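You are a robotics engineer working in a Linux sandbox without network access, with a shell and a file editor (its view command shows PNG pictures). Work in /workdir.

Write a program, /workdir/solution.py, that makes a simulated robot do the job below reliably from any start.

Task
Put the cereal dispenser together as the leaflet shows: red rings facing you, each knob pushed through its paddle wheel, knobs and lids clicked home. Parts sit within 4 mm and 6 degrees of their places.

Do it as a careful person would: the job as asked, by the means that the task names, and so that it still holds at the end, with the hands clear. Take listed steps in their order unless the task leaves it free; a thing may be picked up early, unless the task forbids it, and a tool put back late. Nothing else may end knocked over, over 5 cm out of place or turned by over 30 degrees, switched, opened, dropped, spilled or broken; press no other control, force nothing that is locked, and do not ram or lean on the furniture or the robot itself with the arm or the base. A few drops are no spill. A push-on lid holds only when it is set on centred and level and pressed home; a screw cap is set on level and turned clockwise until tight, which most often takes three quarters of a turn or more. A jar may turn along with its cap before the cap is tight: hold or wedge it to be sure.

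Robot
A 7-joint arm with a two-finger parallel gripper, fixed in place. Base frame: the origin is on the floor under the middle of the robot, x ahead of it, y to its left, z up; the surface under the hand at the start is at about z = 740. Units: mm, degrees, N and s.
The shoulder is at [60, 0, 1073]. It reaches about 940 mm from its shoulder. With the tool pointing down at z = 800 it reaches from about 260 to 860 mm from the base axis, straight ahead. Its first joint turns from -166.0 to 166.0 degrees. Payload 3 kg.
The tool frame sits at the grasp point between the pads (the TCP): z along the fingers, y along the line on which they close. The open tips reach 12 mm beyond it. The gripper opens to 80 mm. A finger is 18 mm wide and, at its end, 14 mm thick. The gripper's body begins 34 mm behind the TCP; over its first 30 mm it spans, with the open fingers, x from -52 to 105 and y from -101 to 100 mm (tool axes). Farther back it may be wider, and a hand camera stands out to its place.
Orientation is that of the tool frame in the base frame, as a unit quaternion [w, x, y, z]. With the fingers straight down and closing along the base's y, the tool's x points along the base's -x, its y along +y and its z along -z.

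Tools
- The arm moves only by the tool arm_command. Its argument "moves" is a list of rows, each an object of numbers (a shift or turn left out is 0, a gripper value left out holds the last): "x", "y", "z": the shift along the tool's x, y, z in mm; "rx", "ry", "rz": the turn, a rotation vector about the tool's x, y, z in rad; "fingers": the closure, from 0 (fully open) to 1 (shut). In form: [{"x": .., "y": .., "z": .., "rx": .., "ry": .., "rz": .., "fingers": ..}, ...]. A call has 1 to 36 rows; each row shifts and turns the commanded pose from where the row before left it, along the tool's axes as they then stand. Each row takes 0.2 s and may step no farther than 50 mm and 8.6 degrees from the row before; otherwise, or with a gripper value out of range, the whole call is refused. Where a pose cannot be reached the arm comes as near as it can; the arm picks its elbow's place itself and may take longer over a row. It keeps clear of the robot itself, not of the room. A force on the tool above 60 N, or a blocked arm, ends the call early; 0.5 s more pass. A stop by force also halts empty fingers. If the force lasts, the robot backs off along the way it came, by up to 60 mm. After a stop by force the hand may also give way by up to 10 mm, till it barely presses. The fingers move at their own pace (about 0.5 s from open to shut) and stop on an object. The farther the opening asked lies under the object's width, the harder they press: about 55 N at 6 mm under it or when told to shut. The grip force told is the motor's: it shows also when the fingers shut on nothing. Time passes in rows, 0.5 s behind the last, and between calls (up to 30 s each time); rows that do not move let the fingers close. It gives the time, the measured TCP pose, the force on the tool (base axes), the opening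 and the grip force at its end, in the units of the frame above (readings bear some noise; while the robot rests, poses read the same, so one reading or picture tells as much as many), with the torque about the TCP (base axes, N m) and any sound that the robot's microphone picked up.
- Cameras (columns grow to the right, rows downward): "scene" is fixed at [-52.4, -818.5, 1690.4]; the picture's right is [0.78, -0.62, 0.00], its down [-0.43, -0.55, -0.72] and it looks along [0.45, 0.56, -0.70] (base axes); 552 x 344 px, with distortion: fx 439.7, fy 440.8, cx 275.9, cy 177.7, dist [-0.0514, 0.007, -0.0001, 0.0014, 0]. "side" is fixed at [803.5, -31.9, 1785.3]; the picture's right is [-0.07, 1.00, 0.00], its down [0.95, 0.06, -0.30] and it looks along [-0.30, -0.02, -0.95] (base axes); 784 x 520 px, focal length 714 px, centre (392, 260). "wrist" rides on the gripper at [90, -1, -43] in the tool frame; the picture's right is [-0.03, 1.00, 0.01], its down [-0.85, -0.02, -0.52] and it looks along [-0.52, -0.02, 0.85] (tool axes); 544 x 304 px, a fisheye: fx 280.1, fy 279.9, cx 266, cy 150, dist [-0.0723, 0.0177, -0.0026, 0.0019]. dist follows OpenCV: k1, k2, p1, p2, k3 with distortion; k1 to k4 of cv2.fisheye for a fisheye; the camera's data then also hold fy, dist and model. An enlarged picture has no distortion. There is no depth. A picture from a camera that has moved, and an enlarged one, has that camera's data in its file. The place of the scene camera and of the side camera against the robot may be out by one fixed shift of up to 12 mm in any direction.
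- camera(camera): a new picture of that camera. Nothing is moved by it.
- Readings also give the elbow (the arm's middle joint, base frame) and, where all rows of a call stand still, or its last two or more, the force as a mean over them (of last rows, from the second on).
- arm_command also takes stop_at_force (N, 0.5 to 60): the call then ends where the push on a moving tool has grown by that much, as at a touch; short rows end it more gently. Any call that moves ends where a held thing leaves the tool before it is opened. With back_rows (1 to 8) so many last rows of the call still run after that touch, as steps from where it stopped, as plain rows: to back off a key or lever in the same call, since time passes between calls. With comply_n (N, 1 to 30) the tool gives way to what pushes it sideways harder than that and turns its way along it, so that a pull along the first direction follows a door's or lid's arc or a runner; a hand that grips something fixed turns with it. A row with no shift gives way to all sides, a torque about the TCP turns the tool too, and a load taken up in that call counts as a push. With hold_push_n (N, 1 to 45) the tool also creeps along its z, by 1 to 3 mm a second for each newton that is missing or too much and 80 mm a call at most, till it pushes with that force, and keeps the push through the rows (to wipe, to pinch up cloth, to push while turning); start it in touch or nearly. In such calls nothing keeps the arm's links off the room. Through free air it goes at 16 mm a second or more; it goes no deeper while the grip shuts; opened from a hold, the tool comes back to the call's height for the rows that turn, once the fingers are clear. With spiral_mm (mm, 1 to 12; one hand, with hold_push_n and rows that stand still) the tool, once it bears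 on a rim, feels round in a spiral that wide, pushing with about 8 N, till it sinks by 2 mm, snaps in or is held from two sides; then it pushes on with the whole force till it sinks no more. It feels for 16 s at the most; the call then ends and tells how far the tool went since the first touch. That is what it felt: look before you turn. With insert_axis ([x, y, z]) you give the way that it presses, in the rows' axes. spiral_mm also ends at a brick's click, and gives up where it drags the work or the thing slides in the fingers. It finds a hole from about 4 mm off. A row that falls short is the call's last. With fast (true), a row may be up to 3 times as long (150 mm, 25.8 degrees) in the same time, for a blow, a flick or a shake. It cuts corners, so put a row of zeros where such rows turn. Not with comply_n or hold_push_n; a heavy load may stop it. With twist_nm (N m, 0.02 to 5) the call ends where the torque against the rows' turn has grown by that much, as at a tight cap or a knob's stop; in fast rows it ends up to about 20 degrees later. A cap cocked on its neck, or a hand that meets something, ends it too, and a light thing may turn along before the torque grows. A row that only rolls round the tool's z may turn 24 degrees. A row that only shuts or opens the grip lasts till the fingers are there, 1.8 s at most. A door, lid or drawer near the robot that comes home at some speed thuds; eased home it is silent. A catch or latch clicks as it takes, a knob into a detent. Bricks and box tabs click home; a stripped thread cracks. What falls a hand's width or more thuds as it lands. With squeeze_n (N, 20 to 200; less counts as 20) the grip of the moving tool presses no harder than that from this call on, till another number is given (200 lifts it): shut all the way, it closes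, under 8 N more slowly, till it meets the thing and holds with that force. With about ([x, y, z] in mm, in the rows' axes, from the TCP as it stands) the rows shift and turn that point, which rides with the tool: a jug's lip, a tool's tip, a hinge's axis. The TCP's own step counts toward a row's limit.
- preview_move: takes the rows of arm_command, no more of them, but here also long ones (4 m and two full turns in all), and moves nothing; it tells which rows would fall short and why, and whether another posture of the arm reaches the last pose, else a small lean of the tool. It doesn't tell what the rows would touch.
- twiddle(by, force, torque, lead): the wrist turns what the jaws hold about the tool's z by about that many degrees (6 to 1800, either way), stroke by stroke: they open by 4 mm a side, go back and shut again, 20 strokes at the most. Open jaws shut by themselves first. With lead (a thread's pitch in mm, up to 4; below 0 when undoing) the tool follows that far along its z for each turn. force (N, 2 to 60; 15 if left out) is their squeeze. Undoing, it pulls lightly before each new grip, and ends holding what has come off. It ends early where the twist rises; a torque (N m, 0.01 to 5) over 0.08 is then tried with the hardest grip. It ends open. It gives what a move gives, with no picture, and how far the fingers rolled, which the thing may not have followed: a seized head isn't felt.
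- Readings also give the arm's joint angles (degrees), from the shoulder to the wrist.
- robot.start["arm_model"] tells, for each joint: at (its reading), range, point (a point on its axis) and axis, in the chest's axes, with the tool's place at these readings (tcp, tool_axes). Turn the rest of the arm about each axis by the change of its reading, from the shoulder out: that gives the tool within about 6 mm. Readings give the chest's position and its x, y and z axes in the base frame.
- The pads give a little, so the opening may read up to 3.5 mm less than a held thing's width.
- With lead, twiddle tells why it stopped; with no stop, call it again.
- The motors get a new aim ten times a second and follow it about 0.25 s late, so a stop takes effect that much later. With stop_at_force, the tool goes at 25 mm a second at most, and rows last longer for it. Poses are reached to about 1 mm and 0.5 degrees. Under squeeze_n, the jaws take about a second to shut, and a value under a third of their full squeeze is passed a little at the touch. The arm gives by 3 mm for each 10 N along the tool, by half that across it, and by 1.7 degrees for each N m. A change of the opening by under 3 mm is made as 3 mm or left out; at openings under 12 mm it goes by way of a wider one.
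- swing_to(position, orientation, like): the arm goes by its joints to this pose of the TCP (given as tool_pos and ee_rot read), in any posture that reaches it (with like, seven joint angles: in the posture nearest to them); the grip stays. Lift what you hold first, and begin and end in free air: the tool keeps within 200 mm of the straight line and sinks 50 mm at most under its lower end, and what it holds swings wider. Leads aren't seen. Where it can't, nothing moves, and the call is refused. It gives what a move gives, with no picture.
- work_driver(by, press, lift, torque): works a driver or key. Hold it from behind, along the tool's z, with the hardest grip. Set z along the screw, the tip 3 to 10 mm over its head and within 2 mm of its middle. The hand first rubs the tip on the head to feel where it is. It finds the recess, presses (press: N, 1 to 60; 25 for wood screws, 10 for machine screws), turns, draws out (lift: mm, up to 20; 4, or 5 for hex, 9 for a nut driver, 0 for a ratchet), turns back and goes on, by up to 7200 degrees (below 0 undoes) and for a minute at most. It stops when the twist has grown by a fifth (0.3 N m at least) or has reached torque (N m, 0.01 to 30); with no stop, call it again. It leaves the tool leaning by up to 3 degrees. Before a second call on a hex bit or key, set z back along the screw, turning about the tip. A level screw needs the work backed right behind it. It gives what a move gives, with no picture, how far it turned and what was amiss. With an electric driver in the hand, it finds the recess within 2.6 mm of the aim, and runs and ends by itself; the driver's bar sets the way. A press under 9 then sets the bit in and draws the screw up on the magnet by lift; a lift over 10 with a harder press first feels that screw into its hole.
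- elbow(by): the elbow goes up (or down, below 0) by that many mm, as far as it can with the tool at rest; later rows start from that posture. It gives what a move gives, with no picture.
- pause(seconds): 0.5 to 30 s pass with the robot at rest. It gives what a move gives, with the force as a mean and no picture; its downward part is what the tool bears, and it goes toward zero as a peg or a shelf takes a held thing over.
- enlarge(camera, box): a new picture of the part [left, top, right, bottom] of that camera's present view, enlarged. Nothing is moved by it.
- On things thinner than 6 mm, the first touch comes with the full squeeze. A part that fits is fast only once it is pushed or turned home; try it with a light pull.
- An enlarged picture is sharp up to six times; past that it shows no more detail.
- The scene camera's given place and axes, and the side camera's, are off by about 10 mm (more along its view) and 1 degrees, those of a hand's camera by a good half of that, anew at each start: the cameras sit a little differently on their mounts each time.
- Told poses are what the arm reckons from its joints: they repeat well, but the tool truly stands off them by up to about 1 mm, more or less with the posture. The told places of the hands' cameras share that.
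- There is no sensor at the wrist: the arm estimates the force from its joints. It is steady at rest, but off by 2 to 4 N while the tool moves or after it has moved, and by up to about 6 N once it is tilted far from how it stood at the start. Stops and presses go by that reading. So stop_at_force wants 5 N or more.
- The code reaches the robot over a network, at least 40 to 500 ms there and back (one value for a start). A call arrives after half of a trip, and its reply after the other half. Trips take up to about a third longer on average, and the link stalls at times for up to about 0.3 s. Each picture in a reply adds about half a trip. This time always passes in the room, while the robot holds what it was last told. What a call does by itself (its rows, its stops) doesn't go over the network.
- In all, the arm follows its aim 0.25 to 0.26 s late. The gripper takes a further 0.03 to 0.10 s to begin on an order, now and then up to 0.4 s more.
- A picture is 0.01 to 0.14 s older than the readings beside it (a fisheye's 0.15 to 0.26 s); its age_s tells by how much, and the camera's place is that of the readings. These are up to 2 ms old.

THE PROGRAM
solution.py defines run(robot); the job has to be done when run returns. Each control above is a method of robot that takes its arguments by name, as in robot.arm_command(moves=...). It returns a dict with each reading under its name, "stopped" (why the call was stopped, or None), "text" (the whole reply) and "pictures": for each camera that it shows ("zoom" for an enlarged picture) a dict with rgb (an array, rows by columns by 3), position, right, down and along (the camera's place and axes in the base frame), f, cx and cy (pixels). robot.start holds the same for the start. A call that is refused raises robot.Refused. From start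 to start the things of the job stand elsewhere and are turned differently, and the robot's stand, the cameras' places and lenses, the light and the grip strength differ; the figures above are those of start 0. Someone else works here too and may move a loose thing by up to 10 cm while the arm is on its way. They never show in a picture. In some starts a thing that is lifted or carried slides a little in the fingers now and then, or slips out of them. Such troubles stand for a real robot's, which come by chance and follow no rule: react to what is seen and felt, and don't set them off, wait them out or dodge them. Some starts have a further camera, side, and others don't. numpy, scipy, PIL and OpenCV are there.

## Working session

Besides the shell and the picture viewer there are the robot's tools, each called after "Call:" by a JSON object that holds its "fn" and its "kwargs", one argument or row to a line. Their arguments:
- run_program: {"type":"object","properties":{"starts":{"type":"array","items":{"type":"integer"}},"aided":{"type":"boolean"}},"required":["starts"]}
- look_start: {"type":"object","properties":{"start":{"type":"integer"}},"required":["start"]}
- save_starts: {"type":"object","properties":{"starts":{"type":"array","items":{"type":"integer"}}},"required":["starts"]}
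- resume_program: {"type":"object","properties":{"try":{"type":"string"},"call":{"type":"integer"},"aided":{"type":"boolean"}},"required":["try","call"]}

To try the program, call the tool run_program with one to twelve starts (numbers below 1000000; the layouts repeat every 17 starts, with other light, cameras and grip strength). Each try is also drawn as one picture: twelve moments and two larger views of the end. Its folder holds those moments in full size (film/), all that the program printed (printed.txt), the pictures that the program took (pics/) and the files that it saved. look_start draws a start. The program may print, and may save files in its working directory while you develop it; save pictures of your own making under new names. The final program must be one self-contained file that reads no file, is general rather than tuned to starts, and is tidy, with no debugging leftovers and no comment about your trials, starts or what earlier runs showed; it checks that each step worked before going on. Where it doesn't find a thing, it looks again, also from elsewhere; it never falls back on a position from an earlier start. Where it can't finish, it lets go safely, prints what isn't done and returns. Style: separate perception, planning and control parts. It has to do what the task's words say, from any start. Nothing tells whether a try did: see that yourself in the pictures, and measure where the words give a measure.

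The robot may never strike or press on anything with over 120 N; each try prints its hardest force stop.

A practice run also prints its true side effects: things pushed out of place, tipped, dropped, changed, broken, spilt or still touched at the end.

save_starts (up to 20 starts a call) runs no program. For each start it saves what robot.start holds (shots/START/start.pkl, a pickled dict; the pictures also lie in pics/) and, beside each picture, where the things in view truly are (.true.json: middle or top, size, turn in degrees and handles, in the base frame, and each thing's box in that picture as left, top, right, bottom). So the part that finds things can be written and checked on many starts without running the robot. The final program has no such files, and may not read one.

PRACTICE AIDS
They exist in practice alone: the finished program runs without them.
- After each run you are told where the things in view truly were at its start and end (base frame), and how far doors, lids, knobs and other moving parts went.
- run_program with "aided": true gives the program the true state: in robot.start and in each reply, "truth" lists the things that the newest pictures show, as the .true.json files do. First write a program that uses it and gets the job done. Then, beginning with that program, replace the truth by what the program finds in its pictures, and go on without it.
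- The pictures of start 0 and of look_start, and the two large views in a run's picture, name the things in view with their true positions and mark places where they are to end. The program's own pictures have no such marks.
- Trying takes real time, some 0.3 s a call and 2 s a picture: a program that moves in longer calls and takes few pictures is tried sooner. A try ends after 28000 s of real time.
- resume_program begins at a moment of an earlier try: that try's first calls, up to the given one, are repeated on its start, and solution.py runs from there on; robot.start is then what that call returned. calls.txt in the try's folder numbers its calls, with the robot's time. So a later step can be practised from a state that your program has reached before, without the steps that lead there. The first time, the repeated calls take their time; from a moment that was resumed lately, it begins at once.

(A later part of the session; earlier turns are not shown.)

```bash
cd /workdir && cat src/g_vision.py src/h_kinematics.py src/i_planner.py
```

```text
# How far a fit may move a part: along x, y, z and about x, y, z.
ROUGH = (6, 6, 0, 0, 0, 6)
FINE = (2, 2, 0.7, 0, 0, 2)
SEATED = (2, 2, 3, 2, 2, 2)
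GRIPPED = (3, 0.6, 3, 0.7, 4, 0.7)  # in the tool's frame: a part slides and swivels between the pads


class Vision:
    """Takes pictures with the wrist camera and lays the parts' shapes on them."""

    def __init__(self, robot, arm, scene):
        self.robot, self.arm, self.scene = robot, arm, scene
        self.whole = Picture(robot.start["pictures"]["wrist"])
        self.told_mount = inv(arm.pose) @ self.whole.told
        self.mount = self.told_mount  # the camera's pose in the tool's frame

    def snap(self, points=None, mask_fingers=True):
        """A whole picture, or one that is enlarged about some points."""
        self.arm.rest()
        if points is None:
            picture = Picture(self.robot.camera(camera="wrist")["pictures"]["wrist"])
        else:
            box = self.whole.box_about(carry(inv(self.arm.pose @ self.mount), points))
            picture = Picture(self.robot.enlarge(camera="wrist", box=box)["pictures"]["zoom"], self.whole)
        picture.tool = picture.told @ inv(self.told_mount)
        picture.fingers = finger_places(self.arm.opening)
        for place in picture.fingers if mask_fingers else []:
            picture.cover(FINGER_BULK, inv(self.mount) @ place)
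        return picture

    def snap_part(self, part):
        self.arm.rest()
        if self.scene.held:
            self.scene.held.pose = self.arm.pose @ self.scene.in_hand
        return self.snap(self.scene.bulk(part.kind, part.pose))

    def snap_fingers(self):
        tips = [carry(self.arm.pose @ place, FINGER.triangles[:, 0]) for place in finger_places(self.arm.opening)]
        return self.snap(np.concatenate(tips), mask_fingers=False)

    def views(self, pictures):
        return [(picture, picture.tool @ self.mount) for picture in pictures]

    def calibrate(self, stand, pictures, of_fingers):
        """Finds the camera's place on the hand together with the stand's pose, its front, and the kit's size."""
        def improve(state, pictures, of_fingers, share):
            _, place, scale, mount = state

            def of_stand(tool, values):
                return inv(tool @ mount @ nudge(values[5:])) @ place @ upright(values[:3], values[3]) @ np.diag(
                    [scale + values[4]] * 3 + [1])

            def of_finger(finger, values):
                return inv(mount @ nudge(values[5:])) @ finger

            sights = [Sight(picture, STAND.shape, partial(of_stand, picture.tool), []) for picture in pictures]
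            sights += [Sight(picture, FINGER, partial(of_finger, finger), [])
                       for picture in of_fingers for finger in picture.fingers]
            values, support = fit(sights, share * np.array([6, 6, 5, 2, 0.04, 4, 4, 5, 0.5, 0.5, 0.5]))
            return support, place @ upright(values[:3], values[3]), scale + values[4], mount @ nudge(values[5:])

        close = [picture for picture in pictures if picture.whole]
        states = [(0, stand.pose @ turn("z", yaw), self.scene.scale, self.mount) for yaw in (0, 180)]
        for _ in range(3):
            states = [improve(state, close, [], 1.0) for state in states]
        state = max(states, key=itemgetter(0))
        for fingers in ([], of_fingers):
            state = improve(state, pictures, fingers, 0.4)
        if state[0] > STAND.clear:
            _, stand.pose, self.scene.scale, self.mount = state
            self.scene.table = stand.pose[2, 3]
        return state[0] > STAND.clear

    def measure(self, part, pictures, spread, frame=None):
        """The support and the pose of the best fit near the part's pose; the spread is meant in the frame."""
        frame = part.pose if frame is None else frame

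        def place(seen_frame, member, values):
            return seen_frame @ nudge(values) @ self.scene.sized(inv(frame) @ member.pose)

        sights = [Sight(picture, member.kind.shape, partial(place, inv(camera) @ frame, member),
                        self.scene.in_the_way(member, camera))
                  for (picture, camera), member in product(self.views(pictures), self.scene.group(part))]
        values, support = fit(sights, spread)
        return support, frame @ nudge(values) @ inv(frame) @ part.pose

    def track(self, part, spread):
        """Looks at a part and corrects its pose. Tells whether it is there."""
        support, found = self.measure(part, [self.snap_part(part)], spread)
        if support > part.kind.clear:
            self.scene.move(part, found)
        return support > part.kind.clear

    def track_held(self):
        """Looks how the held part sits in the fingers, between which it may have slid. Tells whether it saw that."""
        scene, part = self.scene, self.scene.held
        picture, fits = self.snap_part(part), []
        support, found = self.measure(part, [picture], np.multiply(GRIPPED, (0.3, 1, 0.3, 1, 0.2, 1)), picture.tool)
        for slide, swivel in product((0, 5, 10, 15), (0, -9, 9)):
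            part.pose = shift(z=-slide) @ picture.tool @ turn("y", swivel) @ scene.in_hand
            fits.append(self.measure(part, [picture], GRIPPED, picture.tool))
        part.pose = max(fits, key=itemgetter(0))[1]
        slid = self.measure(part, [picture], GRIPPED, picture.tool)
        if slid[0] > support + 0.08:
            support, found = slid
        if support > part.kind.clear:
            scene.in_hand = inv(picture.tool) @ found
        part.pose = picture.tool @ scene.in_hand
        return support > part.kind.clear

    def track_stand(self, stand):
        """Finds the stand again, with what is fitted to it, even if it was pushed aside. Tells whether it did."""
        whole, before, fits = self.snap(), stand.pose, []
        for _, place in [(0, before), *plan_matches(self.views([whole]), STAND, self.scene, 3)]:
            place = upright(place[:3, 3], heading(before) + wrap(heading(place) - heading(before), 180))
            for _ in range(2):
                self.scene.move(stand, place)
                support, place = self.measure(stand, [whole], ROUGH)
            fits.append((support - min(0.06, sum(gap(before, place)) / 200), place))
        self.scene.move(stand, max(fits, key=itemgetter(0))[1])
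        if self.track(stand, (2, 2, 0, 0, 0, 1)):
            return True
        self.scene.move(stand, before)
        return False

    def is_seated(self, part):
        """Looks whether the part sits where it is meant to. Its distance from the camera is the least certain."""
        picture = self.snap_part(part)
        support, found = self.measure(part, [picture], SEATED)
        middle = self.scene.middle(part)
        offset = carry(found @ inv(part.pose), middle) - middle
        view = unit(middle - (picture.tool @ self.mount)[:3, 3])
        return support > part.kind.clear and norm(offset - 0.5 * (offset @ view) * view) < 3.5 and gap(found, part.pose)[1] < 4.5

    def candidates(self, kind, pictures):
        """Things on the table that may be parts of that kind, the likeliest first."""
        rated = []
        for score, place in plan_matches(self.views(pictures), kind, self.scene, 8):
            support, place = self.measure(Part(kind, place), pictures, ROUGH)
            rated.append((score * support, Part(kind, place)))
        return [part for _, part in sorted(rated, key=itemgetter(0), reverse=True)]

    def face_ring(self, chute, pictures):
        """Turns the chute's frame so that its front is the side with the red ring. Tells whether it saw the ring."""
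        redness = {}
        for yaw, (picture, camera) in product(range(0, 360, 90), self.views(pictures)):
            face = inv(camera) @ self.scene.sized(chute.pose @ turn("z", yaw)) @ RING
            points = carry(face, [circle(8, 0), circle(8, 0) + (-17, 17, 0)])
            if unit(face[:3, 2]) @ unit(face[:3, 3]) < -0.2 and picture.shows(points).all():
                ring, wall = np.median(picture.tones(picture.project(points), 0.7) @ RED, axis=1)
                redness[yaw] = max(redness.get(yaw, 0), ring - wall)
        best = max(redness, key=redness.get, default=None)
        if best is None or redness[best] < 0.2:
            return False
        chute.pose = chute.pose @ turn("z", best)
        return True


# ======================================================================================================
# Planning
# ======================================================================================================

def hand(position, yaw=0.0, pitch=0.0):
    """A tool pose with the fingers down. The camera trails the heading yaw; pitch swings the tips ahead."""
    return upright(position, yaw) @ turn("y", 180 - pitch)


class Kinematics:
    """The arm's joints: where they put the tool, and a posture with the elbow up for a pose."""

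    def __init__(self, reading):
        model = reading["arm_model"]
        chest = pose(reading["chest position"], np.transpose(reading["chest axes"]))
        self.zero = np.array(model["at"])
        self.points = carry(chest, model["point"])
        self.axes = unit(np.array(model["axis"]) @ chest[:3, :3].T)
        self.tool = chest @ pose(model["tcp"], np.transpose(model["tool_axes"]))
        self.low, self.high = np.transpose(model["range"]) + np.array([[5], [-5]])
        self.low[1:4], self.high[2] = (-62, -55, 36), 55  # the elbow stays up, and short of stretched

    def forward(self, joints):
        """The tool's pose, and a point and the direction of each joint's axis."""
        link, points, axes = np.eye(4), [], []
        for point, axis, angle in zip(self.points, self.axes, joints - self.zero):
            points.append(carry(link, point))
            axes.append(link[:3, :3] @ axis)
            spin = cv2.Rodrigues(axis * np.radians(angle))[0]
            link = link @ pose(point - spin @ point, spin)
        return link @ self.tool, np.array(points), np.array(axes)

    def posture(self, target):
        """Joint angles that reach the pose, or None."""
        azimuth = bearing(target[:3, 3] - self.points[0])
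        middle = (self.low[6] + self.high[6]) / 2
        roll = middle + wrap(azimuth - bearing(target[:3, 1]) + 90 - middle)
        easy = np.clip([azimuth, 10, 0, 115, 0, 55, roll], self.low + 1, self.high - 1)
        pull = np.array([0.002, 0.002, 0.03, 0.002, 0.01, 0.002, 0.002])

        def misses(joints):
            tool = self.forward(joints)[0]
            twist = cv2.Rodrigues(tool[:3, :3] @ target[:3, :3].T)[0].ravel()
            return np.r_[tool[:3, 3] - target[:3, 3], 200 * twist, pull * (joints - easy)]

        def slopes(joints):
            tool, points, axes = self.forward(joints)
            return np.r_[np.radians(np.c_[np.cross(axes, tool[:3, 3] - points), 200 * axes].T), np.diag(pull)]

        for swivel in (0, 80, -80):
            guess = easy + swivel * np.array([0, 0, 0, 0, 1, 0, 0])
            guess[6] = np.clip(middle + wrap(roll - swivel - middle), self.low[6] + 1, self.high[6] - 1)
            best = least_squares(misses, guess, slopes, (self.low, self.high), ftol=1e-3, max_nfev=50)
            if norm(best.fun[:6]) < 1.0:
                return best.x
            if best.x[3] < self.low[3] + 2:
                break
        return None

    def forearm(self, joints):
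        """Balls that cover the forearm and the wrist: their middles and radii."""
        _, points, axes = self.forward(joints)
        wrist, along, across = points[5], axes[4], axes[5]
        last = points[6] + axes[6] * ((wrist - points[6]) @ axes[6])
        middles = [wrist, wrist + 78 * across, wrist + 80 * across - 75 * along, wrist + 45 * across - 150 * along,
                   wrist - 230 * along, last - 35 * axes[6], last + 25 * axes[6], last + 70 * axes[6]]
        return np.array(middles), np.array([55, 55, 45, 55, 60, 52, 52, 48])


SURVEY_HEIGHT = 410  # of the camera over the table; the hand then passes over everything on it
HOVER = 85  # the height over a grip from which the part is in the middle of the picture


@dataclass(eq=False)
class Grip:
    tool: np.ndarray  # the tool's pose in the part's frame
    width: float  # of the part between the pads
    opening: float  # of the fingers before and after
    drop: float  # how far over its seat the part is let go, where the fingers cannot follow it


def grips(kind, scale, for_fitting=True):
    """The ways to hold a part. There are more of them for only moving it about the table."""
    def grip(spot, yaw, pitch, width, drop=0.0):
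        return Grip(hand(scale * np.array(spot), yaw, pitch), scale * width, min(80, scale * width + 11), drop)

    if kind is STAND:  # by the bridge between its holes
        return [grip((6, 0, 108), yaw, 0, 75) for yaw in (0, 180)]
    if kind is TRAY:  # by a side wall, short of the shelf
        return [grip((x, y, 18.5), 0, pitch, 2.7)
                for y, (x, pitch) in product((-98.6, 98.6), ((-28, 10), (-38, 0), (-42, -8)))]
    if kind is CHUTE:
        return [grip((0, 0, 49), 0, pitch, 56) for pitch in (0, 18, -18, 34, -36)]
    if kind is WHEEL:  # by its two ends, or by the rim of one
        return ([grip((0, 0, 21), 90, 0, 46, drop=5)] +
                [grip((-19, 0, 1), 0, pitch, 45, drop=26 + pitch / 6) for pitch in (0, 18)])
    if kind is KNOB:  # by the wing's ends, with the camera over the shaft
        height = 12.3 / scale - 7.8
        others = [grip((2, 0, height), yaw, pitch, 41.5) for yaw, pitch in ((0, 0), (0, -15), (180, 12))]
        others += [grip((30, 0, height), yaw, 0, 7.9) for yaw in (90, 270)]
        return [grip((2, 0, height), 180, 0, 41.5)] + ([] if for_fitting else others)
    if kind is HOPPER:  # by a wall, toward the corner over which the hand leans
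        return [grip((-0.45 * pitch, y, min(124, 117 + abs(pitch) / 3)), 0, pitch, 2.9)
                for y, pitch in product((-41.4, 41.4), (0, 13, -13, 24, -24, 36, -36, 50, -50))]
    return [grip((0, 0, 27 + abs(pitch) / 12), yaw, pitch, 22.4) for yaw, pitch in product((0, 45), (0, 18, -20, -32))]


def awkwardness(tool, joints):
    """How far the hand is from hanging straight down with its camera toward the robot, and the arm from plain."""
    yaw = wrap(bearing(tool[:3, 1]) - 90 - bearing(tool[:3, 3]))
    return (180 - lean(tool)) / 15 + abs(yaw) / 90 + (abs(joints[2]) + abs(joints[4])) / 40


class Planner:
    """Chooses grips, viewpoints and routes that the arm reaches and that keep clear of the work."""

    def __init__(self, reading, scene, vision):
        self.kinematics, self.scene, self.vision = Kinematics(reading), scene, vision
        self.body = np.concatenate([lattice(low, high, 16) for low, high in (
            ((-26, -102, -110), (26, 102, -34)), ((-52, -45, -110), (33, 45, -34)), ((-32, -75, -110), (32, 75, -34)))])
        self.camera = np.r_[lattice((-18, -24, -30), (20, 24, 14), 16), lattice((-55, -20, -90), (20, 20, -30), 25)]

    def arm_balls(self, joints):
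        """The tool's pose, and the middles and radii of balls that cover the hand, its camera and the forearm."""
        tool = self.kinematics.forward(joints)[0]
        middles, radii = self.kinematics.forearm(joints)
        points = carry(tool, np.r_[self.body, self.camera + self.vision.mount[:3, 3]])
        return tool, np.r_[points, middles], np.r_[np.zeros(len(points)), radii]

    def room(self, joints, opening, part, in_hand=None):
        """The least distance from the arm and its load to the work. The fingers are free to touch the part."""
        tool, middles, radii = self.arm_balls(joints)
        fingers = [carry(tool @ place, FINGER_BULK.triangles[:, 0]) for place in finger_places(opening)]
        load = [] if in_hand is None else [self.scene.bulk(part.kind, tool @ in_hand)]
        return min(self.scene.distance(np.concatenate(fingers + load), part).min(),
                   (np.minimum(self.scene.distance(middles, part), middles[:, 2] - self.scene.table) - radii).min())

    def wall_room(self, joints):
        _, middles, radii = self.arm_balls(joints)
        return (self.scene.wall_gap(middles) - radii).min()

    def above(self, tool, height):
        """The pose that much higher and its joint angles, drawn toward the middle of the arm's reach if need be."""
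        outward = unit(tool[:3, 3] * (1, 1, 0)) * np.sign(550 - norm(tool[:2, 3]))
        for drawn in (0, 25, 50, 90, 140):
            raised = pose(height * UP + min(drawn, height) * outward) @ tool
            joints = self.kinematics.posture(raised)
            if joints is not None and self.wall_room(joints) > 3:
                return raised, joints
        return None, None

    def cost(self, tool, grip, part):
        """What speaks against coming down to this pose; infinite if that cannot be done."""
        joints = self.kinematics.posture(tool)
        if joints is None or abs(joints[2]) > 25:
            return np.inf
        room = min(self.room(joints, grip.opening, part), self.wall_room(joints) - 4)
        if room < 1 or self.kinematics.posture(shift(z=45) @ tool) is None or self.above(tool, HOVER)[0] is None:
            return np.inf
        overhang = self.scene.overhang(self.arm_balls(joints)[1])
        return awkwardness(tool, joints) + max(0, 16 - room) / 3 + max(0, overhang - 30) / 30

    def plan(self, parts, goal, for_fitting=True):
        """Which of some like parts to take to the goal, by which grip, and turned by which symmetry; or None."""
        kind = parts[0].kind
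        turns = [turn("z", yaw) for yaw in range(0, 360, kind.symmetry)]
        plans = []
        for grip in grips(kind, self.scene.scale, for_fitting):
            giving = [(self.cost(shift(z=grip.drop) @ goal @ spin @ grip.tool, grip, parts[0] if kind is STAND else None), spin) for spin in turns]
            for part, spun in product(parts, turns):
                taking = self.cost(part.pose @ spun @ grip.tool, grip, part) + grip.drop / 8
                plans += [(taking + cost, part, replace(grip, tool=spun @ grip.tool), spin @ inv(spun))
                          for cost, spin in giving if spin is spun or kind is not CHUTE]
        cost, *plan = min(plans, key=itemgetter(0))
        return plan if cost < np.inf else None

    def plan_making_room(self, wanted, seat):
        """A plan and its goal for moving a hemmed-in part, or one of its neighbours, to where another has been."""
        scene, fallback = self.scene, None
        loose = [part for part in scene.parts if part.side is None and part.kind not in (TRAY, WHEEL)]
        loose.sort(key=lambda part: scene.distance_to(part, carry(wanted.pose, [(0, 0, 40)]))[0])
        spots = sorted(scene.vacated, key=lambda spot: abs(norm(spot[:2]) - 500) / 3 - scene.distance(spot[None])[0])
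        for part, spot, yaw in product(loose[:3], spots, (-25, -65)):
            goal = upright((*spot[:2], scene.table + scene.scale * part.kind.resting), bearing(spot) + yaw)
            if scene.distance(scene.bulk(part.kind, goal)).min() > 25 and (plan := self.plan([part], goal, False)):
                fallback = fallback or (plan, goal)
                origin, part.pose = part.pose, goal
                helps = self.plan([wanted], seat)
                part.pose = origin
                if helps:
                    return plan, goal
        if not fallback:
            raise Setback(f"the {wanted.kind.name} cannot be reached")
        return fallback

    def is_free(self, tool, opening):
        joints = self.kinematics.posture(tool)
        if joints is None or self.wall_room(joints) < 25:
            return False
        return self.room(joints, opening, self.scene.held, self.scene.in_hand) > 25

    def viewpoint(self, point, yaw, slant, height):
        """A pose with the camera at that height over the table, looking at the point along yaw and slanted."""
        mount, outward = self.vision.mount, bearing(point)
        tilt = np.degrees(np.arctan2(-mount[0, 2], mount[2, 2]))
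        easy_slant = np.degrees(np.arctan2(norm(point[:2]) - 420, height))
        for easing, rise in product(np.linspace(0, 1, 9), (0, 60, 120)):
            tool = hand((0, 0, 0), yaw + easing * wrap(outward - yaw), slant + easing * (easy_slant - slant) - tilt)
            camera = tool @ mount
            distance = (point[2] - self.scene.table - height - rise) / camera[2, 2]
            tool[:3, 3] = point - carry(camera, (0, 0, distance))
            if norm((tool @ mount)[:2, 3]) > 270 and self.is_free(tool, 80):
                return tool
        return None

    def view_past_load(self, target, tool, opening):
        """A pose near the given one, turned the same way, from which the held part hides little of the target."""
        scene, mount, rated = self.scene, self.vision.mount, []
        blockers = [(FINGER_BULK, inv(mount) @ place) for place in finger_places(opening)]
        blockers.append((scene.held.kind.shape, scene.sized(inv(mount) @ scene.in_hand)))
        for offset in product(range(-70, 71, 35), range(-70, 71, 35), (55, 95, 135)):
            seen = scene.sized(inv(pose(offset) @ tool @ mount) @ target.pose)
            points, _ = Sight(self.vision.whole, target.kind.shape, None, blockers).visible(seen, 8)
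            whole, _ = target.kind.shape.outline(inv(seen)[:3, 3], 8)
            rated.append((len(points) / len(whole) - norm(offset) / 500, pose(offset) @ tool))
        for _, view in sorted(rated, key=itemgetter(0), reverse=True):
            if self.is_free(view, opening):
                return view
        raise Setback(f"the {target.kind.name} cannot be seen from anywhere")

    def inboard(self, tool, joints):
        """The pose and joint angles, drawn so far from the wall that the hand can swing and turn."""
        lacking = 200 - self.scene.wall_gap(tool[:3, 3])
        drawn = pose(-lacking * self.scene.wall[:3, 1]) @ tool
        posture = self.kinematics.posture(drawn) if lacking > 0 else None
        return (tool, joints) if posture is None else (drawn, posture)

    def route(self, start, joints, target, opening):
        """Four poses with their joint angles: above the start, before and after the swing, and above the target."""
        scene = self.scene
        for height in min(start[2, 3], target[2, 3]) + np.arange(0, 480, 30):
            first = self.above(start, height - start[2, 3]) if height > start[2, 3] else (start, joints)
            last = self.above(target, max(0, height - target[2, 3]))
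            if first[0] is None or last[0] is None:
                continue
            stops = [first, self.inboard(*first), self.inboard(*last), last]
            legs = [np.linspace(one, other, 2 + int(np.abs(other - one).max() / 3))
                    for (_, one), (_, other) in zip(stops, stops[1:])]
            if (all(self.room(angles, opening, scene.held, scene.in_hand) > 22 for angles in np.concatenate(legs))
                    and min(map(self.wall_room, legs[1])) > 15):
                return stops
        raise Setback("there is no free way for the arm")
```

```bash
cd /workdir && cat src/k_arm.py src/l_handler.py
```

```text
# ======================================================================================================
# Control
# ======================================================================================================

class Setback(Exception):
    """A step did not go as planned."""


class Arm:
    """Moves the tool to poses in the base frame. It tracks the commanded pose, from which rows are counted."""

    def __init__(self, robot):
        self.robot = robot
        self.clicked = False
        self._note(robot.start)
        self.aim = self.pose.copy()

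    def _note(self, reply):
        axes = Rotation.from_quat(np.roll(reply["ee_rot"], -1)).as_matrix()
        self.pose = pose(reply["tool_pos"], axes)
        self.joints = np.array(reply["joint angles"])
        self.force = np.array(reply["contact_force"])
        self.opening = reply["width"]
        self.clicked |= any(sound in reply["text"] for sound in ("snap", "click"))
        self.rested = False
        return not reply["stopped"]

    def _rows(self, target, pace):
        step = step_between(self.aim, target)
        count = max(1, int(np.ceil(max(norm(step[:3]) / pace, norm(step[3:]) / min(8.0, pace)))))
        rows = []
        for done in range(count):
            way = nudge(step * done / count)[:3, :3].T @ step[:3]
            rows.append(dict(zip(("x", "y", "z", "rx", "ry", "rz"), (np.r_[way, np.radians(step[3:])] / count).tolist())))
        return rows

    def move(self, target, pace=30.0, **options):
        """Goes straight to the pose, by pace mm a row. Tells whether it got there without being stopped."""
        rows = self._rows(target, pace)
        arrived = all(self._note(self.robot.arm_command(moves=rows[first:first + 36], **options))
                      for first in range(0, len(rows), 36))
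        distance, angle = gap(self.pose, target)
        on_course = arrived and distance < 3 + 0.6 * norm(self.force) and angle < 5
        self.aim = target.copy() if on_course and "comply_n" not in options else self.pose.copy()
        return arrived and distance < 15 + 0.5 * norm(self.force)

    def swing(self, target, joints):
        """Goes to the pose by the joints, into the given posture, or else in a straight line."""
        quaternion = np.roll(Rotation.from_matrix(target[:3, :3]).as_quat(), 1)
        try:
            arrived = self._note(self.robot.swing_to(position=target[:3, 3].tolist(), orientation=quaternion.tolist(),
                                                     like=joints.tolist()))
        except self.robot.Refused:
            return self.move(target)
        self.aim = target.copy() if arrived else self.pose.copy()
        return arrived

    def feel_in(self, direction, force):
        """Feels for a seat in a spiral while pushing along the direction."""
        axis = self.aim[:3, :3].T @ direction
        self._note(self.robot.arm_command(moves=[{"z": 0}] * 4, hold_push_n=force, spiral_mm=4, insert_axis=axis.tolist()))
        self.aim = self.pose.copy()

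    def set_fingers(self, opening, **options):
        closure = float(np.clip(1 - opening / 80, 0, 1))
        self._note(self.robot.arm_command(moves=[{"fingers": closure}], **options))

    def rest(self):
        """Lets the arm settle, so that pictures and forces are those of the pose that it tells."""
        if not self.rested:
            self._note(self.robot.pause(seconds=0.5))
            self.rested = True


class Handler:
    """Takes the hand along planned routes and handles parts, checking each move by sight and touch."""

    def __init__(self, arm, scene, vision, planner):
        self.arm, self.scene, self.vision, self.planner = arm, scene, vision, planner
        self.grip = None  # by which the held part was taken
        self.origin = None  # where it stood

    def go(self, target, pace=30.0, **options):
        """A straight move through free air."""
        if max(gap(self.arm.aim, target)) > 0.05:
            self.expect(self.arm.move(target, pace, **options), "the arm was stopped on its way")

    def creep(self, target):
        """A straight move close to the work, which a touch ends."""
        self.go(target, pace=5, stop_at_force=8)

    def rise(self, height=45):
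        self.go(shift(z=height) @ self.arm.aim, pace=15)

    def travel(self, target):
        first, before, after, last = self.planner.route(self.arm.aim, self.arm.joints, target, self.arm.opening)
        self.go(first[0])
        self.go(before[0])
        self.expect(self.arm.swing(*after), "the arm was stopped on its way")
        self.go(last[0], stop_at_force=12)
        self.go(target, stop_at_force=12)

    def look_at(self, point, yaw=0.0, slant=24.0, height=SURVEY_HEIGHT):
        """Points the camera at a place, turned by yaw from looking outward. Tells whether it could."""
        view = self.planner.viewpoint(point, bearing(point) + yaw, slant, height)
        if view is not None:
            self.travel(view)
        return view is not None

    def check_hold(self):
        scene, part = self.scene, self.scene.held
        if part and self.arm.opening < self.grip.width / 2:
            part.pose = self.arm.pose @ scene.in_hand
            scene.held = scene.in_hand = None
            raise Setback(f"the {part.kind.name} slipped out of the fingers")

    def expect(self, condition, otherwise):
        self.check_hold()
        if not condition:
            raise Setback(otherwise)

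    def sight(self, part):
        seen = self.vision.track_held() if part is self.scene.held else self.vision.track(part, FINE)
        self.expect(seen, f"the {part.kind.name} is not where it was")

    def pick(self, part, grip):
        arm, scene = self.arm, self.scene
        arm.set_fingers(80)
        self.travel(self.planner.above(part.pose @ grip.tool, HOVER)[0])
        self.sight(part)
        arm.set_fingers(grip.opening)
        self.creep(shift(z=scene.top(part) + 22 - (part.pose @ grip.tool)[2, 3]) @ part.pose @ grip.tool)
        self.sight(part)
        arm.move(part.pose @ grip.tool, pace=3, stop_at_force=8)
        short = step_between(arm.pose, part.pose @ grip.tool)[:3]
        self.expect(norm(short) < 4, f"the fingers met something over the {part.kind.name}")
        arm.set_fingers(0)
        self.expect(abs(arm.opening - grip.width) < max(1.6, 0.08 * grip.width),
                    f"the fingers missed the {part.kind.name}")
        self.grip, self.origin = grip, part.pose
        scene.held, scene.in_hand = part, pose(short * (1, 0, 1)) @ inv(grip.tool)
        self.rise()

    def bring(self, side, turned):
        """Carries the held part over its seat and looks at the part that takes it. Gives the pose of the seat."""
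        scene, part = self.scene, self.scene.held
        host, tool = scene.host(part.kind, side), scene.seat(part.kind, side) @ turned @ inv(scene.in_hand)
        self.travel(self.planner.view_past_load(host, tool, self.arm.opening))
        self.sight(host)
        self.sight(part)
        return scene.seat(part.kind, side) @ turned

    def hold_at(self, place):
        """Takes the held part to that pose, and makes sure by sight that it is there."""
        scene = self.scene
        self.creep(place @ inv(scene.in_hand))
        self.sight(scene.held)
        self.creep(place @ inv(scene.in_hand))

    def lower(self, goal, depth):
        """Lines the held part up over a seat of that depth and sets it in."""
        height = (self.arm.aim @ self.scene.in_hand)[2, 3] - goal[2, 3]
        self.creep(shift(z=max(height - 20, depth + 25)) @ goal @ inv(self.scene.in_hand))
        self.hold_at(shift(z=depth + 8) @ goal)
        self.set_in(goal, 3.5)

    def set_in(self, goal, tolerance):
        """Takes the held part down to its seat, giving way to the rim, and feels for the seat if it stops short."""
        arm, part, tool = self.arm, self.scene.held, goal @ inv(self.scene.in_hand)
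        arm.move(shift(z=-5) @ tool, pace=3, stop_at_force=12, comply_n=3)
        self.check_hold()
        if arm.pose[2, 3] > tool[2, 3] + tolerance:
            arm.feel_in(-UP, 12)
        self.expect(arm.pose[2, 3] < tool[2, 3] + tolerance, f"the {part.kind.name} does not go into its seat")

    def press_home(self, direction, forces):
        """Pushes the held part along the direction, harder each time, until it clicks. Tells whether it did."""
        arm = self.arm
        for force in forces:
            if not arm.clicked:
                arm.move(pose((3 + 0.45 * (force + arm.force @ direction)) * direction) @ arm.aim, pace=2,
                         stop_at_force=max(6, force + arm.force @ direction))
                self.check_hold()
        arm.move(arm.pose, pace=4)
        return arm.clicked

    def release(self):
        scene = self.scene
        scene.held.pose = self.arm.pose @ scene.in_hand
        scene.held = scene.in_hand = None
        self.arm.set_fingers(self.grip.opening)

    def put_down(self, goal):
        """Sets the held part on the table."""
        arm, scene, part = self.arm, self.scene, self.scene.held
        self.travel(self.planner.above(goal @ self.grip.tool, 60)[0])
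        self.vision.track_held()
        tool = goal @ inv(scene.in_hand)
        self.go(shift(z=35) @ tool, pace=10)
        arm.move(shift(z=-6) @ tool, pace=3, stop_at_force=8 + max(0, -arm.force[2]))
        self.expect(arm.pose[2, 3] < tool[2, 3] + 20, f"something is under the {part.kind.name}")
        self.release()
        part.pose = goal
        self.rise()

    def withdraw(self):
        """Takes the hand up from the work."""
        arm = self.arm
        if not self.scene.held and self.grip and arm.opening < self.grip.opening - 3:
            arm.set_fingers(self.grip.opening)
        for height in 45, self.scene.table + 260 - arm.aim[2, 3] - 45:
            raised = self.planner.above(arm.aim, height)[0] if height > 0 else None
            if raised is not None:
                self.go(raised, pace=15)
```

```bash
cd /workdir && cat src/m_job.py dev/tail.py dev/sum.sh dev/sub.py
```

```text
# ======================================================================================================
# The job
# ======================================================================================================

PATIENCE = 12  # setbacks after which the job is given up


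class Job:
    def __init__(self, robot):
        self.arm, self.scene = Arm(robot), Scene()
        self.vision = Vision(robot, self.arm, self.scene)
        self.planner = Planner(robot.start, self.scene, self.vision)
        self.handler = Handler(self.arm, self.scene, self.vision, self.planner)
        self.stand = None

    # ------------------------------------------------------------------------------------------ finding

    def survey(self, spots, yaw=0.0):
        """Whole pictures of these spots on the table."""
        self.arm.set_fingers(14)
        return [self.vision.snap() for x, y in spots if self.handler.look_at(np.array([x, y, self.scene.table]), yaw)]

    def find_stand(self):
        for reach in (520, 640, 420):
            pictures = self.survey([(reach, y) for y in (-180, 60, 300)])
            of_fingers = [self.vision.snap_fingers()]
            self.arm.set_fingers(60)
            of_fingers.append(self.vision.snap_fingers())
            self.arm.set_fingers(80)
            stand = Part(STAND, plan_matches(self.vision.views(pictures), STAND, self.scene, 1)[0][1], 0)
            for yaw, slant, height in ((-55, 40, 290), (0, 42, 330), (75, 30, 320), (170, 22, 350)):
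                if self.handler.look_at(carry(stand.pose, (0, 0, 58)), yaw, slant, height):
                    pictures.append(self.vision.snap_part(stand))
            if self.vision.calibrate(stand, pictures, of_fingers):
                self.stand = stand
                self.scene.parts.append(stand)
                return
        raise Setback("the stand was not found")

    def find_stand_again(self):
        self.arm.set_fingers(80)
        if not any(self.handler.look_at(self.scene.middle(self.stand), yaw, 35) and self.vision.track_stand(self.stand)
                   for yaw in (0, 50, -50)):
            raise Setback("the stand was not found")

    def find_parts(self):
        """Searches the table around the stand until every part of the kit is accounted for."""
        scene = self.scene
        scene.parts = [part for part in scene.parts if part.side is not None]
        spots = np.array([(20, 320), (-170, 300), (-170, 0), (-170, -260), (0, -240)])
        for yaw, wider in ((0, 1.0), (30, 1.3), (-30, 0.7)):
            pictures = self.survey(self.stand.pose[:2, 3] + wider * spots, yaw) if scene.missing() else []
            if len(scene.parts) == 1:
                scene.wall = table_end(self.vision.views(pictures), self.stand.pose[:3, 3])
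            for kind in sorted(scene.missing(), key=lambda kind: -kind.plan_height):
                for part in self.vision.candidates(kind, pictures)[:5]:
                    if kind in scene.missing() and self.confirm(part):
                        scene.parts.append(part)
        scene.note_spread()
        if scene.missing():
            raise Setback("not found: " + ", ".join(kind.name for kind in scene.missing()))

    def confirm(self, part):
        """Takes a closer look at a thing that may be a loose part."""
        middle = self.scene.middle(part)
        if self.scene.distance(middle[None])[0] < 12:
            return False
        for yaw in (0, 80, -80, 170) if part.kind is CHUTE else (0,):
            if not (self.handler.look_at(middle, yaw, 30) and self.vision.track(part, FINE)):
                return False
            if part.kind is not CHUTE or self.vision.face_ring(part, [self.vision.snap_part(part)]):
                return True
        return False

    # ------------------------------------------------------------------------------------------ the steps

    def turn_stand(self):
        """Turns the stand's front toward the robot, above its neighbours and clear of what is behind it."""
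        handler, stand = self.handler, self.stand
        plan = self.planner.plan([stand], stand.pose @ turn("z", 180))
        handler.expect(plan, "the stand cannot be reached")
        handler.pick(stand, plan[1])
        aloft = handler.origin @ shift(110, 0, 60)
        for yaw in (0, 180):
            handler.travel(aloft @ turn("z", yaw) @ inv(self.scene.in_hand))
        handler.put_down(handler.origin @ turn("z", 180))
        self.find_stand_again()

    def fit_tray(self, side, turned):
        """Sets the tray between the rails, half way in, and slides it home with the open fingers."""
        arm, handler, scene, stand = self.arm, self.handler, self.scene, self.stand
        handler.travel(stand.pose @ shift(-130, 0, 150) @ turned @ handler.grip.tool)
        handler.sight(stand)
        goal = scene.seat(TRAY, side) @ shift(-50 * scene.scale) @ turned
        back = pose(-70 * stand.pose[:3, 0])
        handler.creep(shift(z=34) @ back @ goal @ inv(scene.in_hand))
        handler.creep(shift(z=34) @ goal @ inv(scene.in_hand))
        handler.set_in(goal, 7)
        handler.release()
        handler.go(shift(z=30) @ pose(-15 * stand.pose[:3, 0]) @ arm.aim)
        arm.set_fingers(80)
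        pusher = stand.pose @ hand((-64 * scene.scale - 11, 0, 16 * scene.scale + 18), 0, 20)
        handler.go(shift(z=25) @ back @ pusher)
        handler.creep(back @ pusher)
        arm.move(pose(2 * stand.pose[:3, 0]) @ pusher, pace=4, stop_at_force=7)
        handler.go(pose(-30 * stand.pose[:3, 0] + 20 * UP) @ pusher)

    def fit_chute(self, side, turned):
        self.handler.lower(self.handler.bring(side, turned), 20)
        self.handler.release()

    def fit_wheel(self, side, turned):
        drop = self.handler.grip.drop
        self.handler.lower(shift(z=drop) @ self.handler.bring(side, turned), 37 - drop)
        self.handler.release()

    def fit_knob(self, side, turned):
        arm, handler, scene = self.arm, self.handler, self.scene
        goal = handler.bring(side, turned)
        ahead, length = goal[:3, 0], 50.4 * scene.scale
        handler.go(goal @ shift(-length - 20, 0, 45) @ inv(scene.in_hand))
        handler.hold_at(goal @ shift(-length - 12))
        outside, tool = arm.aim, goal @ inv(scene.in_hand)

        def left():
            return (tool[:3, 3] - arm.pose[:3, 3]) @ ahead

        arm.clicked = False
        for _ in range(3):
            arm.move(pose(left() * ahead) @ arm.aim, pace=2, stop_at_force=6)
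            handler.check_hold()
            if left() < 6:
                break
            arm.feel_in(ahead, 6)
        if left() > 6 or not handler.press_home(ahead, (10, 16, 25, 45)):
            handler.go(pose((outside[:3, 3] - arm.aim[:3, 3]) @ ahead * ahead) @ arm.aim, pace=4)
            raise Setback("the knob does not click home")
        handler.release()

    def fit_hopper(self, side, turned):
        self.handler.lower(self.handler.bring(side, turned), 8)
        self.handler.release()

    def fit_lid(self, side, turned):
        handler = self.handler
        goal = handler.bring(side, turned)
        self.arm.clicked = False
        handler.lower(shift(z=2) @ goal, 7)
        handler.expect(handler.press_home(-UP, (20, 35, 50)), "the lid does not click home")
        handler.release()

    def install(self, kind, side):
        handler, scene = self.handler, self.scene
        loose, goal = scene.of_kind(kind, [None]), scene.seat(kind, side) @ shift(-50 * (kind is TRAY))
        for _ in range(4):
            if plan := self.planner.plan(loose, goal):
                break
            (part, grip, turned), spot = self.planner.plan_making_room(loose[0], goal)
            handler.pick(part, grip)
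            handler.put_down(spot @ turned)
            scene.vacate(part.kind, handler.origin)
        handler.expect(plan, f"the {kind.name} cannot be reached")
        part, grip, turned = plan
        handler.pick(part, grip)
        {TRAY: self.fit_tray, CHUTE: self.fit_chute, WHEEL: self.fit_wheel, KNOB: self.fit_knob,
         HOPPER: self.fit_hopper, LID: self.fit_lid}[kind](side, turned)
        scene.vacate(kind, handler.origin)
        part.pose, part.side = scene.seat(kind, side) @ turned, side
        handler.rise()
        handler.go(self.planner.above(self.arm.aim, HOVER - 45)[0])
        self.arm.set_fingers(80)
        if not self.vision.is_seated(part):
            for yaw in (0, 60, -60):
                if handler.look_at(scene.middle(part), yaw, 20, scene.top(part) - scene.table + 220) and self.vision.is_seated(part):
                    return
            part.side = None
            raise Setback(f"the {kind.name} is not in its place")

    def still_to_do(self):
        return [(kind, side) for kind in KINDS for side in ((0,) if kind.count == 1 else (1, -1) if kind in (KNOB, LID) else (-1, 1))
                if not self.scene.of_kind(kind, [side])]

    def assemble(self):
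        for attempt in range(PATIENCE):
            try:
                if attempt:
                    self.handler.withdraw()
                if self.scene.held:
                    self.handler.put_down(self.handler.origin)
                    self.handler.withdraw()
                self.find_stand_again() if self.stand else self.find_stand()
                self.find_parts()
                if self.stand.pose[:2, 0] @ self.stand.pose[:2, 3] < 0:
                    self.turn_stand()
                for kind, side in self.still_to_do():
                    self.install(kind, side)
                return
            except Setback as setback:
                if "not found" in str(setback):
                    return


def run(robot):
    Job(robot).assemble()


# ---- development logging (not part of the final program)
import pickle, time, traceback, sys
np.set_printoptions(precision=1, suppress=True, linewidth=200)
_L=[]; _PICS=[]; _JOB=[None]
def _log(*a): _L.append(' '.join(str(x) for x in a))
def _where():
    f=sys._getframe(2); n=[]
    while f:
        if isinstance(f.f_locals.get('self'),(Job,Handler)) and f.f_code.co_name not in('assemble','go','expect','<listcomp>','<genexpr>','_inst'): n.append(f.f_code.co_name)
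        f=f.f_back
    return '/'.join(n[:2][::-1])
class _Robot:
    def __init__(s,r): s.r=r; s.start=r.start; s.Refused=r.Refused; s.n=0; s.q=None; s.truth=None
    def __getattr__(s,name):
        def call(**k):
            try: r=getattr(s.r,name)(**k); s.n+=1
            except s.Refused as e:
                _log('!! REFUSED',name,{a:np.round(b,2) for a,b in k.items() if a!='moves'},e,'from',s.q); raise
            s.q=r.get('joint angles',s.q)
            if r.get('pictures'): s.truth=r.get('truth')
            if 'tool_pos' in r:
                extra=[l for l in r['text'].split('\n') if l and not l.startswith(('time','tool_pos','ee_rot','contact_f','torque','width','finger_f','joint','elbow','chest','mean'))]
                if name!='pause' or extra or norm(r['contact_force'])>5:
                    _log(f"  {s.n} t{r['time']:.0f} {_where()} {name[:5]}",' '.join(f'{a[:4]}{b:.0f}' for a,b in k.items() if a not in('moves','position','orientation','like','seconds','insert_axis')),r['tool_pos'],'F',r['contact_force'],'w',r['width'],' | '.join(e[:75] for e in extra))
            return r
        return call
_measure=Vision.measure
def _m(self,part,pictures,spread,frame=None):
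    sup,found=_measure(self,part,pictures,spread,frame)
    if len(pictures)<=2 and not (sys._getframe(1).f_code.co_name=='track_held' and spread is GRIPPED and len(sys._getframe(1).f_locals['fits'])<12) and sys._getframe(1).f_code.co_name!='track_stand':
      for p in pictures:
        cam=p.tool@self.mount; im=p.rgb[...,::-1].copy()
        for P,col in ((part.pose,(0,0,255)),(found,(0,255,255))):
            pl=self.scene.sized(inv(cam)@P); pts,_=Sight(p,part.kind.shape,None,self.scene.in_the_way(part,cam)).visible(pl,8*norm(pl[:3,3])/p.focal)
            for u in p.project(carry(pl,pts)): cv2.circle(im,tuple(np.rint(u*16).astype(int).tolist()),12,col,-1,cv2.LINE_AA,4)
        i=len(_PICS); fr=part.pose if frame is None else frame
        cv2.putText(im,f'{i} {part.kind.name} {sup:.2f}',(5,20),0,.7,(0,255,255),2); cv2.imwrite(f'o{i:03d}.jpg',im)
        sc=self.scene
        _PICS.append(dict(data={k:v for k,v in p.data.items() if k!='rgb'},png=cv2.imencode('.png',p.rgb)[1],tool=p.tool,fingers=p.fingers,mount=self.mount,kind=part.kind.name,pose=part.pose,found=found,spread=spread,frame=frame,sup=sup,where=_where(),scale=sc.scale,table=sc.table,others=[(o.kind.name,o.pose,o.side) for o in sc.parts if o is not part],truth=self.robot.truth,held=part is sc.held))
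      _log(f'    o{i} {part.kind.name}{"*" if part is sc.held else ""} sup {sup:.2f}',step_between(fr,found@inv(p.tool@sc.in_hand if part is sc.held else part.pose)@fr),'at',found[:3,3],f'{heading(found):.1f}')
    return sup,found
Vision.measure=_m
_install=Job.install
def _inst(self,kind,side):
    _log('==',kind.name,side)
    return _install(self,kind,side)
Job.install=_inst
_te=table_end
def table_end(v,m):
    F=_te(v,m); _log('wall',round(heading(F),1),'robot',round(-inv(F)[1,3])); return F
_init=Setback.__init__
def _si(self,*a):
    _init(self,*a); _log('!! SETBACK',_where(),a[0])
Setback.__init__=_si
_run=run
def run(robot):
    t=time.process_time()
    try: _run(_Robot(robot))
    except Exception: _log(traceback.format_exc()); print(traceback.format_exc()[-90:])
    finally:
        _log('cpu',time.process_time()-t); open('log.txt','w').write('\n'.join(_L)+'\n')
        w=robot.start['pictures']['wrist']; pickle.dump(dict(pics=_PICS,whole=w),open('fits.pkl','wb'))
#!/bin/bash
# sum.sh RUNPREFIX
for d in /workdir/runs/$1*; do echo "-- $(basename $d) snaps $(grep -c 'heard: snap' $d/log.txt) thuds $(grep -c 'thud' $d/log.txt) last: $(grep '^==' $d/log.txt | tail -1) $(grep '^cpu' $d/log.txt | cut -c1-7)"; grep -n '^!!\|Error' $d/log.txt | sed 's/!! SETBACK //' | cut -c1-110 | head -${2:-6}; done
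def sub(p,a,b,n=1):
    s=open(p).read(); assert a in s,(p,a); open(p,'w').write(s.replace(a,b) if n==0 else s.replace(a,b,n))
def between(p,a,b,new):
    s=open(p).read(); i=s.index(a); j=s.index(b,i+1); open(p,'w').write(s[:i]+new+s[j:])
```

```bash
cd /workdir; cat dev/lib.py; cat dev/t_plan.py; ls runs | tail -20
```

```text
import glob,pickle,time,sys
for f in sorted(glob.glob('/workdir/src/*.py')): exec(compile(open(f).read(),f,'exec'))
np.set_printoptions(precision=2,suppress=True,linewidth=200)
NAMES={'dispenser stand':STAND,'crumb tray':TRAY,'chute':CHUTE,'paddle wheel':WHEEL,'wing knob':KNOB,'clear hopper':HOPPER,'square lid':LID}
def load(n): return pickle.load(open(glob.glob(f'/workdir/runs/00[89]_start{n}/log.pkl')[0],'rb'))
def true_scene(truth):
    sc=Scene(); st=[t for t in truth if t['name']=='dispenser stand'][0]
    sc.table=st['foot_top_z'][0]; sc.scale=st['size'][0]/250
    for t in truth:
        k=NAMES.get(t['name'])
        if not k: continue
        P=upright([*t['centre'][:2],sc.table+k.resting*sc.scale],t['yaw']+90)
        if k is KNOB: P=P@shift(-29.5*sc.scale)
        sc.parts.append(Part(k,P))
    return sc
def overlay(im,sight,values,col=(0,255,255),k=1):
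    p,_=sight.visible(sight.place(values),1.5)
    for u in sight.picture.project(carry(sight.place(values),p)):
        cv2.circle(im,tuple(np.rint(((u+.5)*k-.5)*16).astype(int)),8,col,-1,cv2.LINE_AA,4)
    return im
BYNAME={k.name:k for k in KINDS}
def replay(run,idx=None,sel=lambda r:True):
    """yields (i, record, vision, part, picture)"""
    d=pickle.load(open(f'/workdir/runs/{run}/fits.pkl','rb')); whole=Picture(d['whole'])
    for i,r in enumerate(d['pics']):
        if (idx is not None and i not in idx) or not sel(r): continue
        data=dict(r['data'],rgb=cv2.imdecode(r['png'],1)); p=Picture(data,None if data.get('model')=='fisheye' else whole); p.tool=r['tool']; p.fingers=r['fingers']
        for pl in p.fingers: p.cover(FINGER_BULK,inv(r['mount'])@pl)
        v=Vision.__new__(Vision); v.mount=r['mount']; v.whole=whole; v.scene=sc=Scene(); sc.scale=r['scale']; sc.table=r['table']
        part=Part(BYNAME[r['kind']],r['pose']); sc.parts=[Part(BYNAME[n],P,s) for n,P,s in r['others']]+[part]
        yield i,r,v,part,p
def draw(v,part,p,poses):
    cam=p.tool@v.mount; im=p.rgb[...,::-1].copy()
    for P,col in zip(poses,((0,255,255),(0,0,255),(255,255,0))):
        pl=v.scene.sized(inv(cam)@P); pts,_=Sight(p,part.kind.shape,None,v.scene.in_the_way(part,cam)).visible(pl,8*norm(pl[:3,3])/p.focal)
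        for u in p.project(carry(pl,pts)): cv2.circle(im,tuple(np.rint(u*16).astype(int).tolist()),12,col,-1,cv2.LINE_AA,4)
    return im
def planner_for(sc,mount,n=0):
    v=Vision.__new__(Vision); v.mount=mount; v.scene=sc; st=pickle.load(open(f'/workdir/shots/{n}/start.pkl','rb')); v.whole=Picture(st['pictures']['wrist'])
    return Planner(st,sc,v)
def why(pl,T,g,part):
    sc=pl.scene; q=pl.kinematics.posture(T)
    if q is None: return 'noIK'
    if pl.above(T,HOVER)[0] is None: return 'noIKhover'
    m,r=pl.kinematics.forearm(q)
    sets=dict(body=(carry(T,pl.body[pl.body[:,0]>-35]),0),block=(carry(T,pl.body[pl.body[:,0]<-35]),0),cam=(carry(T,pl.camera+pl.vision.mount[:3,3]),0),arm=(m,r),fing=(np.concatenate([carry(T@p,FINGER_BULK.triangles[:,0]) for p in finger_places(g.opening)]),0))
    o=[f'{n}-{p.kind.name[-5:]}' for n,(P,r) in sets.items() for p in sc.parts if p is not part and (sc.distance_to(p,P)-r).min()<2]
    o+=[n+'-table' for n in('body','block','cam') if sets[n][0][:,2].min()<sc.table+2]
    return '+'.join(o) or 'ok'
exec(open('/workdir/dev/lib.py').read())
ends=pickle.load(open('dev/ends.pkl','rb')); ends[3]=turn('z',-9)@shift(y=668)
for n in map(int,sys.argv[1:]):
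    cal=pickle.load(open('dev/cal.pkl','rb'))[n]; t0=time.time()
    sc=true_scene(load(n)['truth']); st=sc.parts[0]; st.side=0; pl=planner_for(sc,cal['mount']@cal['E'],n); sc.wall=ends[n]; sc.note_spread()
    o=f'{n:2d}'
    if abs(heading(st.pose))>90: o+=' turn '+str(bool(pl.plan([st],st.pose@turn('z',180)))); st.pose=st.pose@turn('z',180)
    for k in KINDS[1:]:
        o+=' |'+k.name[-5:]
        for side in ((0,) if k.count==1 else (1,-1) if k in(KNOB,LID) else (-1,1)):
            goal=sc.seat(k,side)@shift(-50*(k is TRAY))
            try:
                for _ in range(4):
                    plan=pl.plan(sc.of_kind(k,[None]),goal)
                    if plan: break
                    (p,g,tu),spot=pl.plan_making_room(sc.of_kind(k,[None])[0],goal); sc.vacate(p.kind,p.pose); p.pose=spot; o+=' MOVE-'+p.kind.name[-4:]
                if not plan: raise Setback('noplan')
                part,g,tu=plan; A=part.pose@g.tool; B=shift(z=g.drop)@goal@tu@g.tool
                rs=[min(pl.room(q:=pl.kinematics.posture(X),g.opening,part),pl.wall_room(q)) for X in (A,B)]
                o+=f" p{np.degrees(np.arcsin(-A[2,0])):.0f}{'R' if g.drop>9 else ''}({rs[0]:.0f},{rs[1]:.0f})".replace('p-0','').replace('p0','')
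                for X in (A,B):
                    q=pl.kinematics.posture(X)
                    if abs(q[2])+abs(q[4])>50: o+=f'q{q[2]:.0f},{q[4]:.0f}'
                if k is not TRAY:
                    sc.held=part; sc.in_hand=inv(g.tool); V=pl.view_past_load(sc.host(k,side),B,g.width); H=pl.above(A,HOVER)[0]
                    pl.route(H,pl.kinematics.posture(H),V,g.width)
            except Setback as e:
                o+=f' !!{str(e)[-16:]}'; part=sc.held or sc.of_kind(k,[None])[0]
            sc.vacate(k,part.pose); sc.held=sc.in_hand=None; part.pose=sc.seat(k,side); part.side=side
    print(o,f'{time.time()-t0:.0f}s',flush=True)
013_start0
014_start0
015_start0
016_start0
017_start0
017_start12
018_start0
019_start3
020_start1
020_start2
020_start3
020_start8
021_start1
021_start15
021_start2
021_start3
021_start4
021_start8
022_start16
022_start7
```

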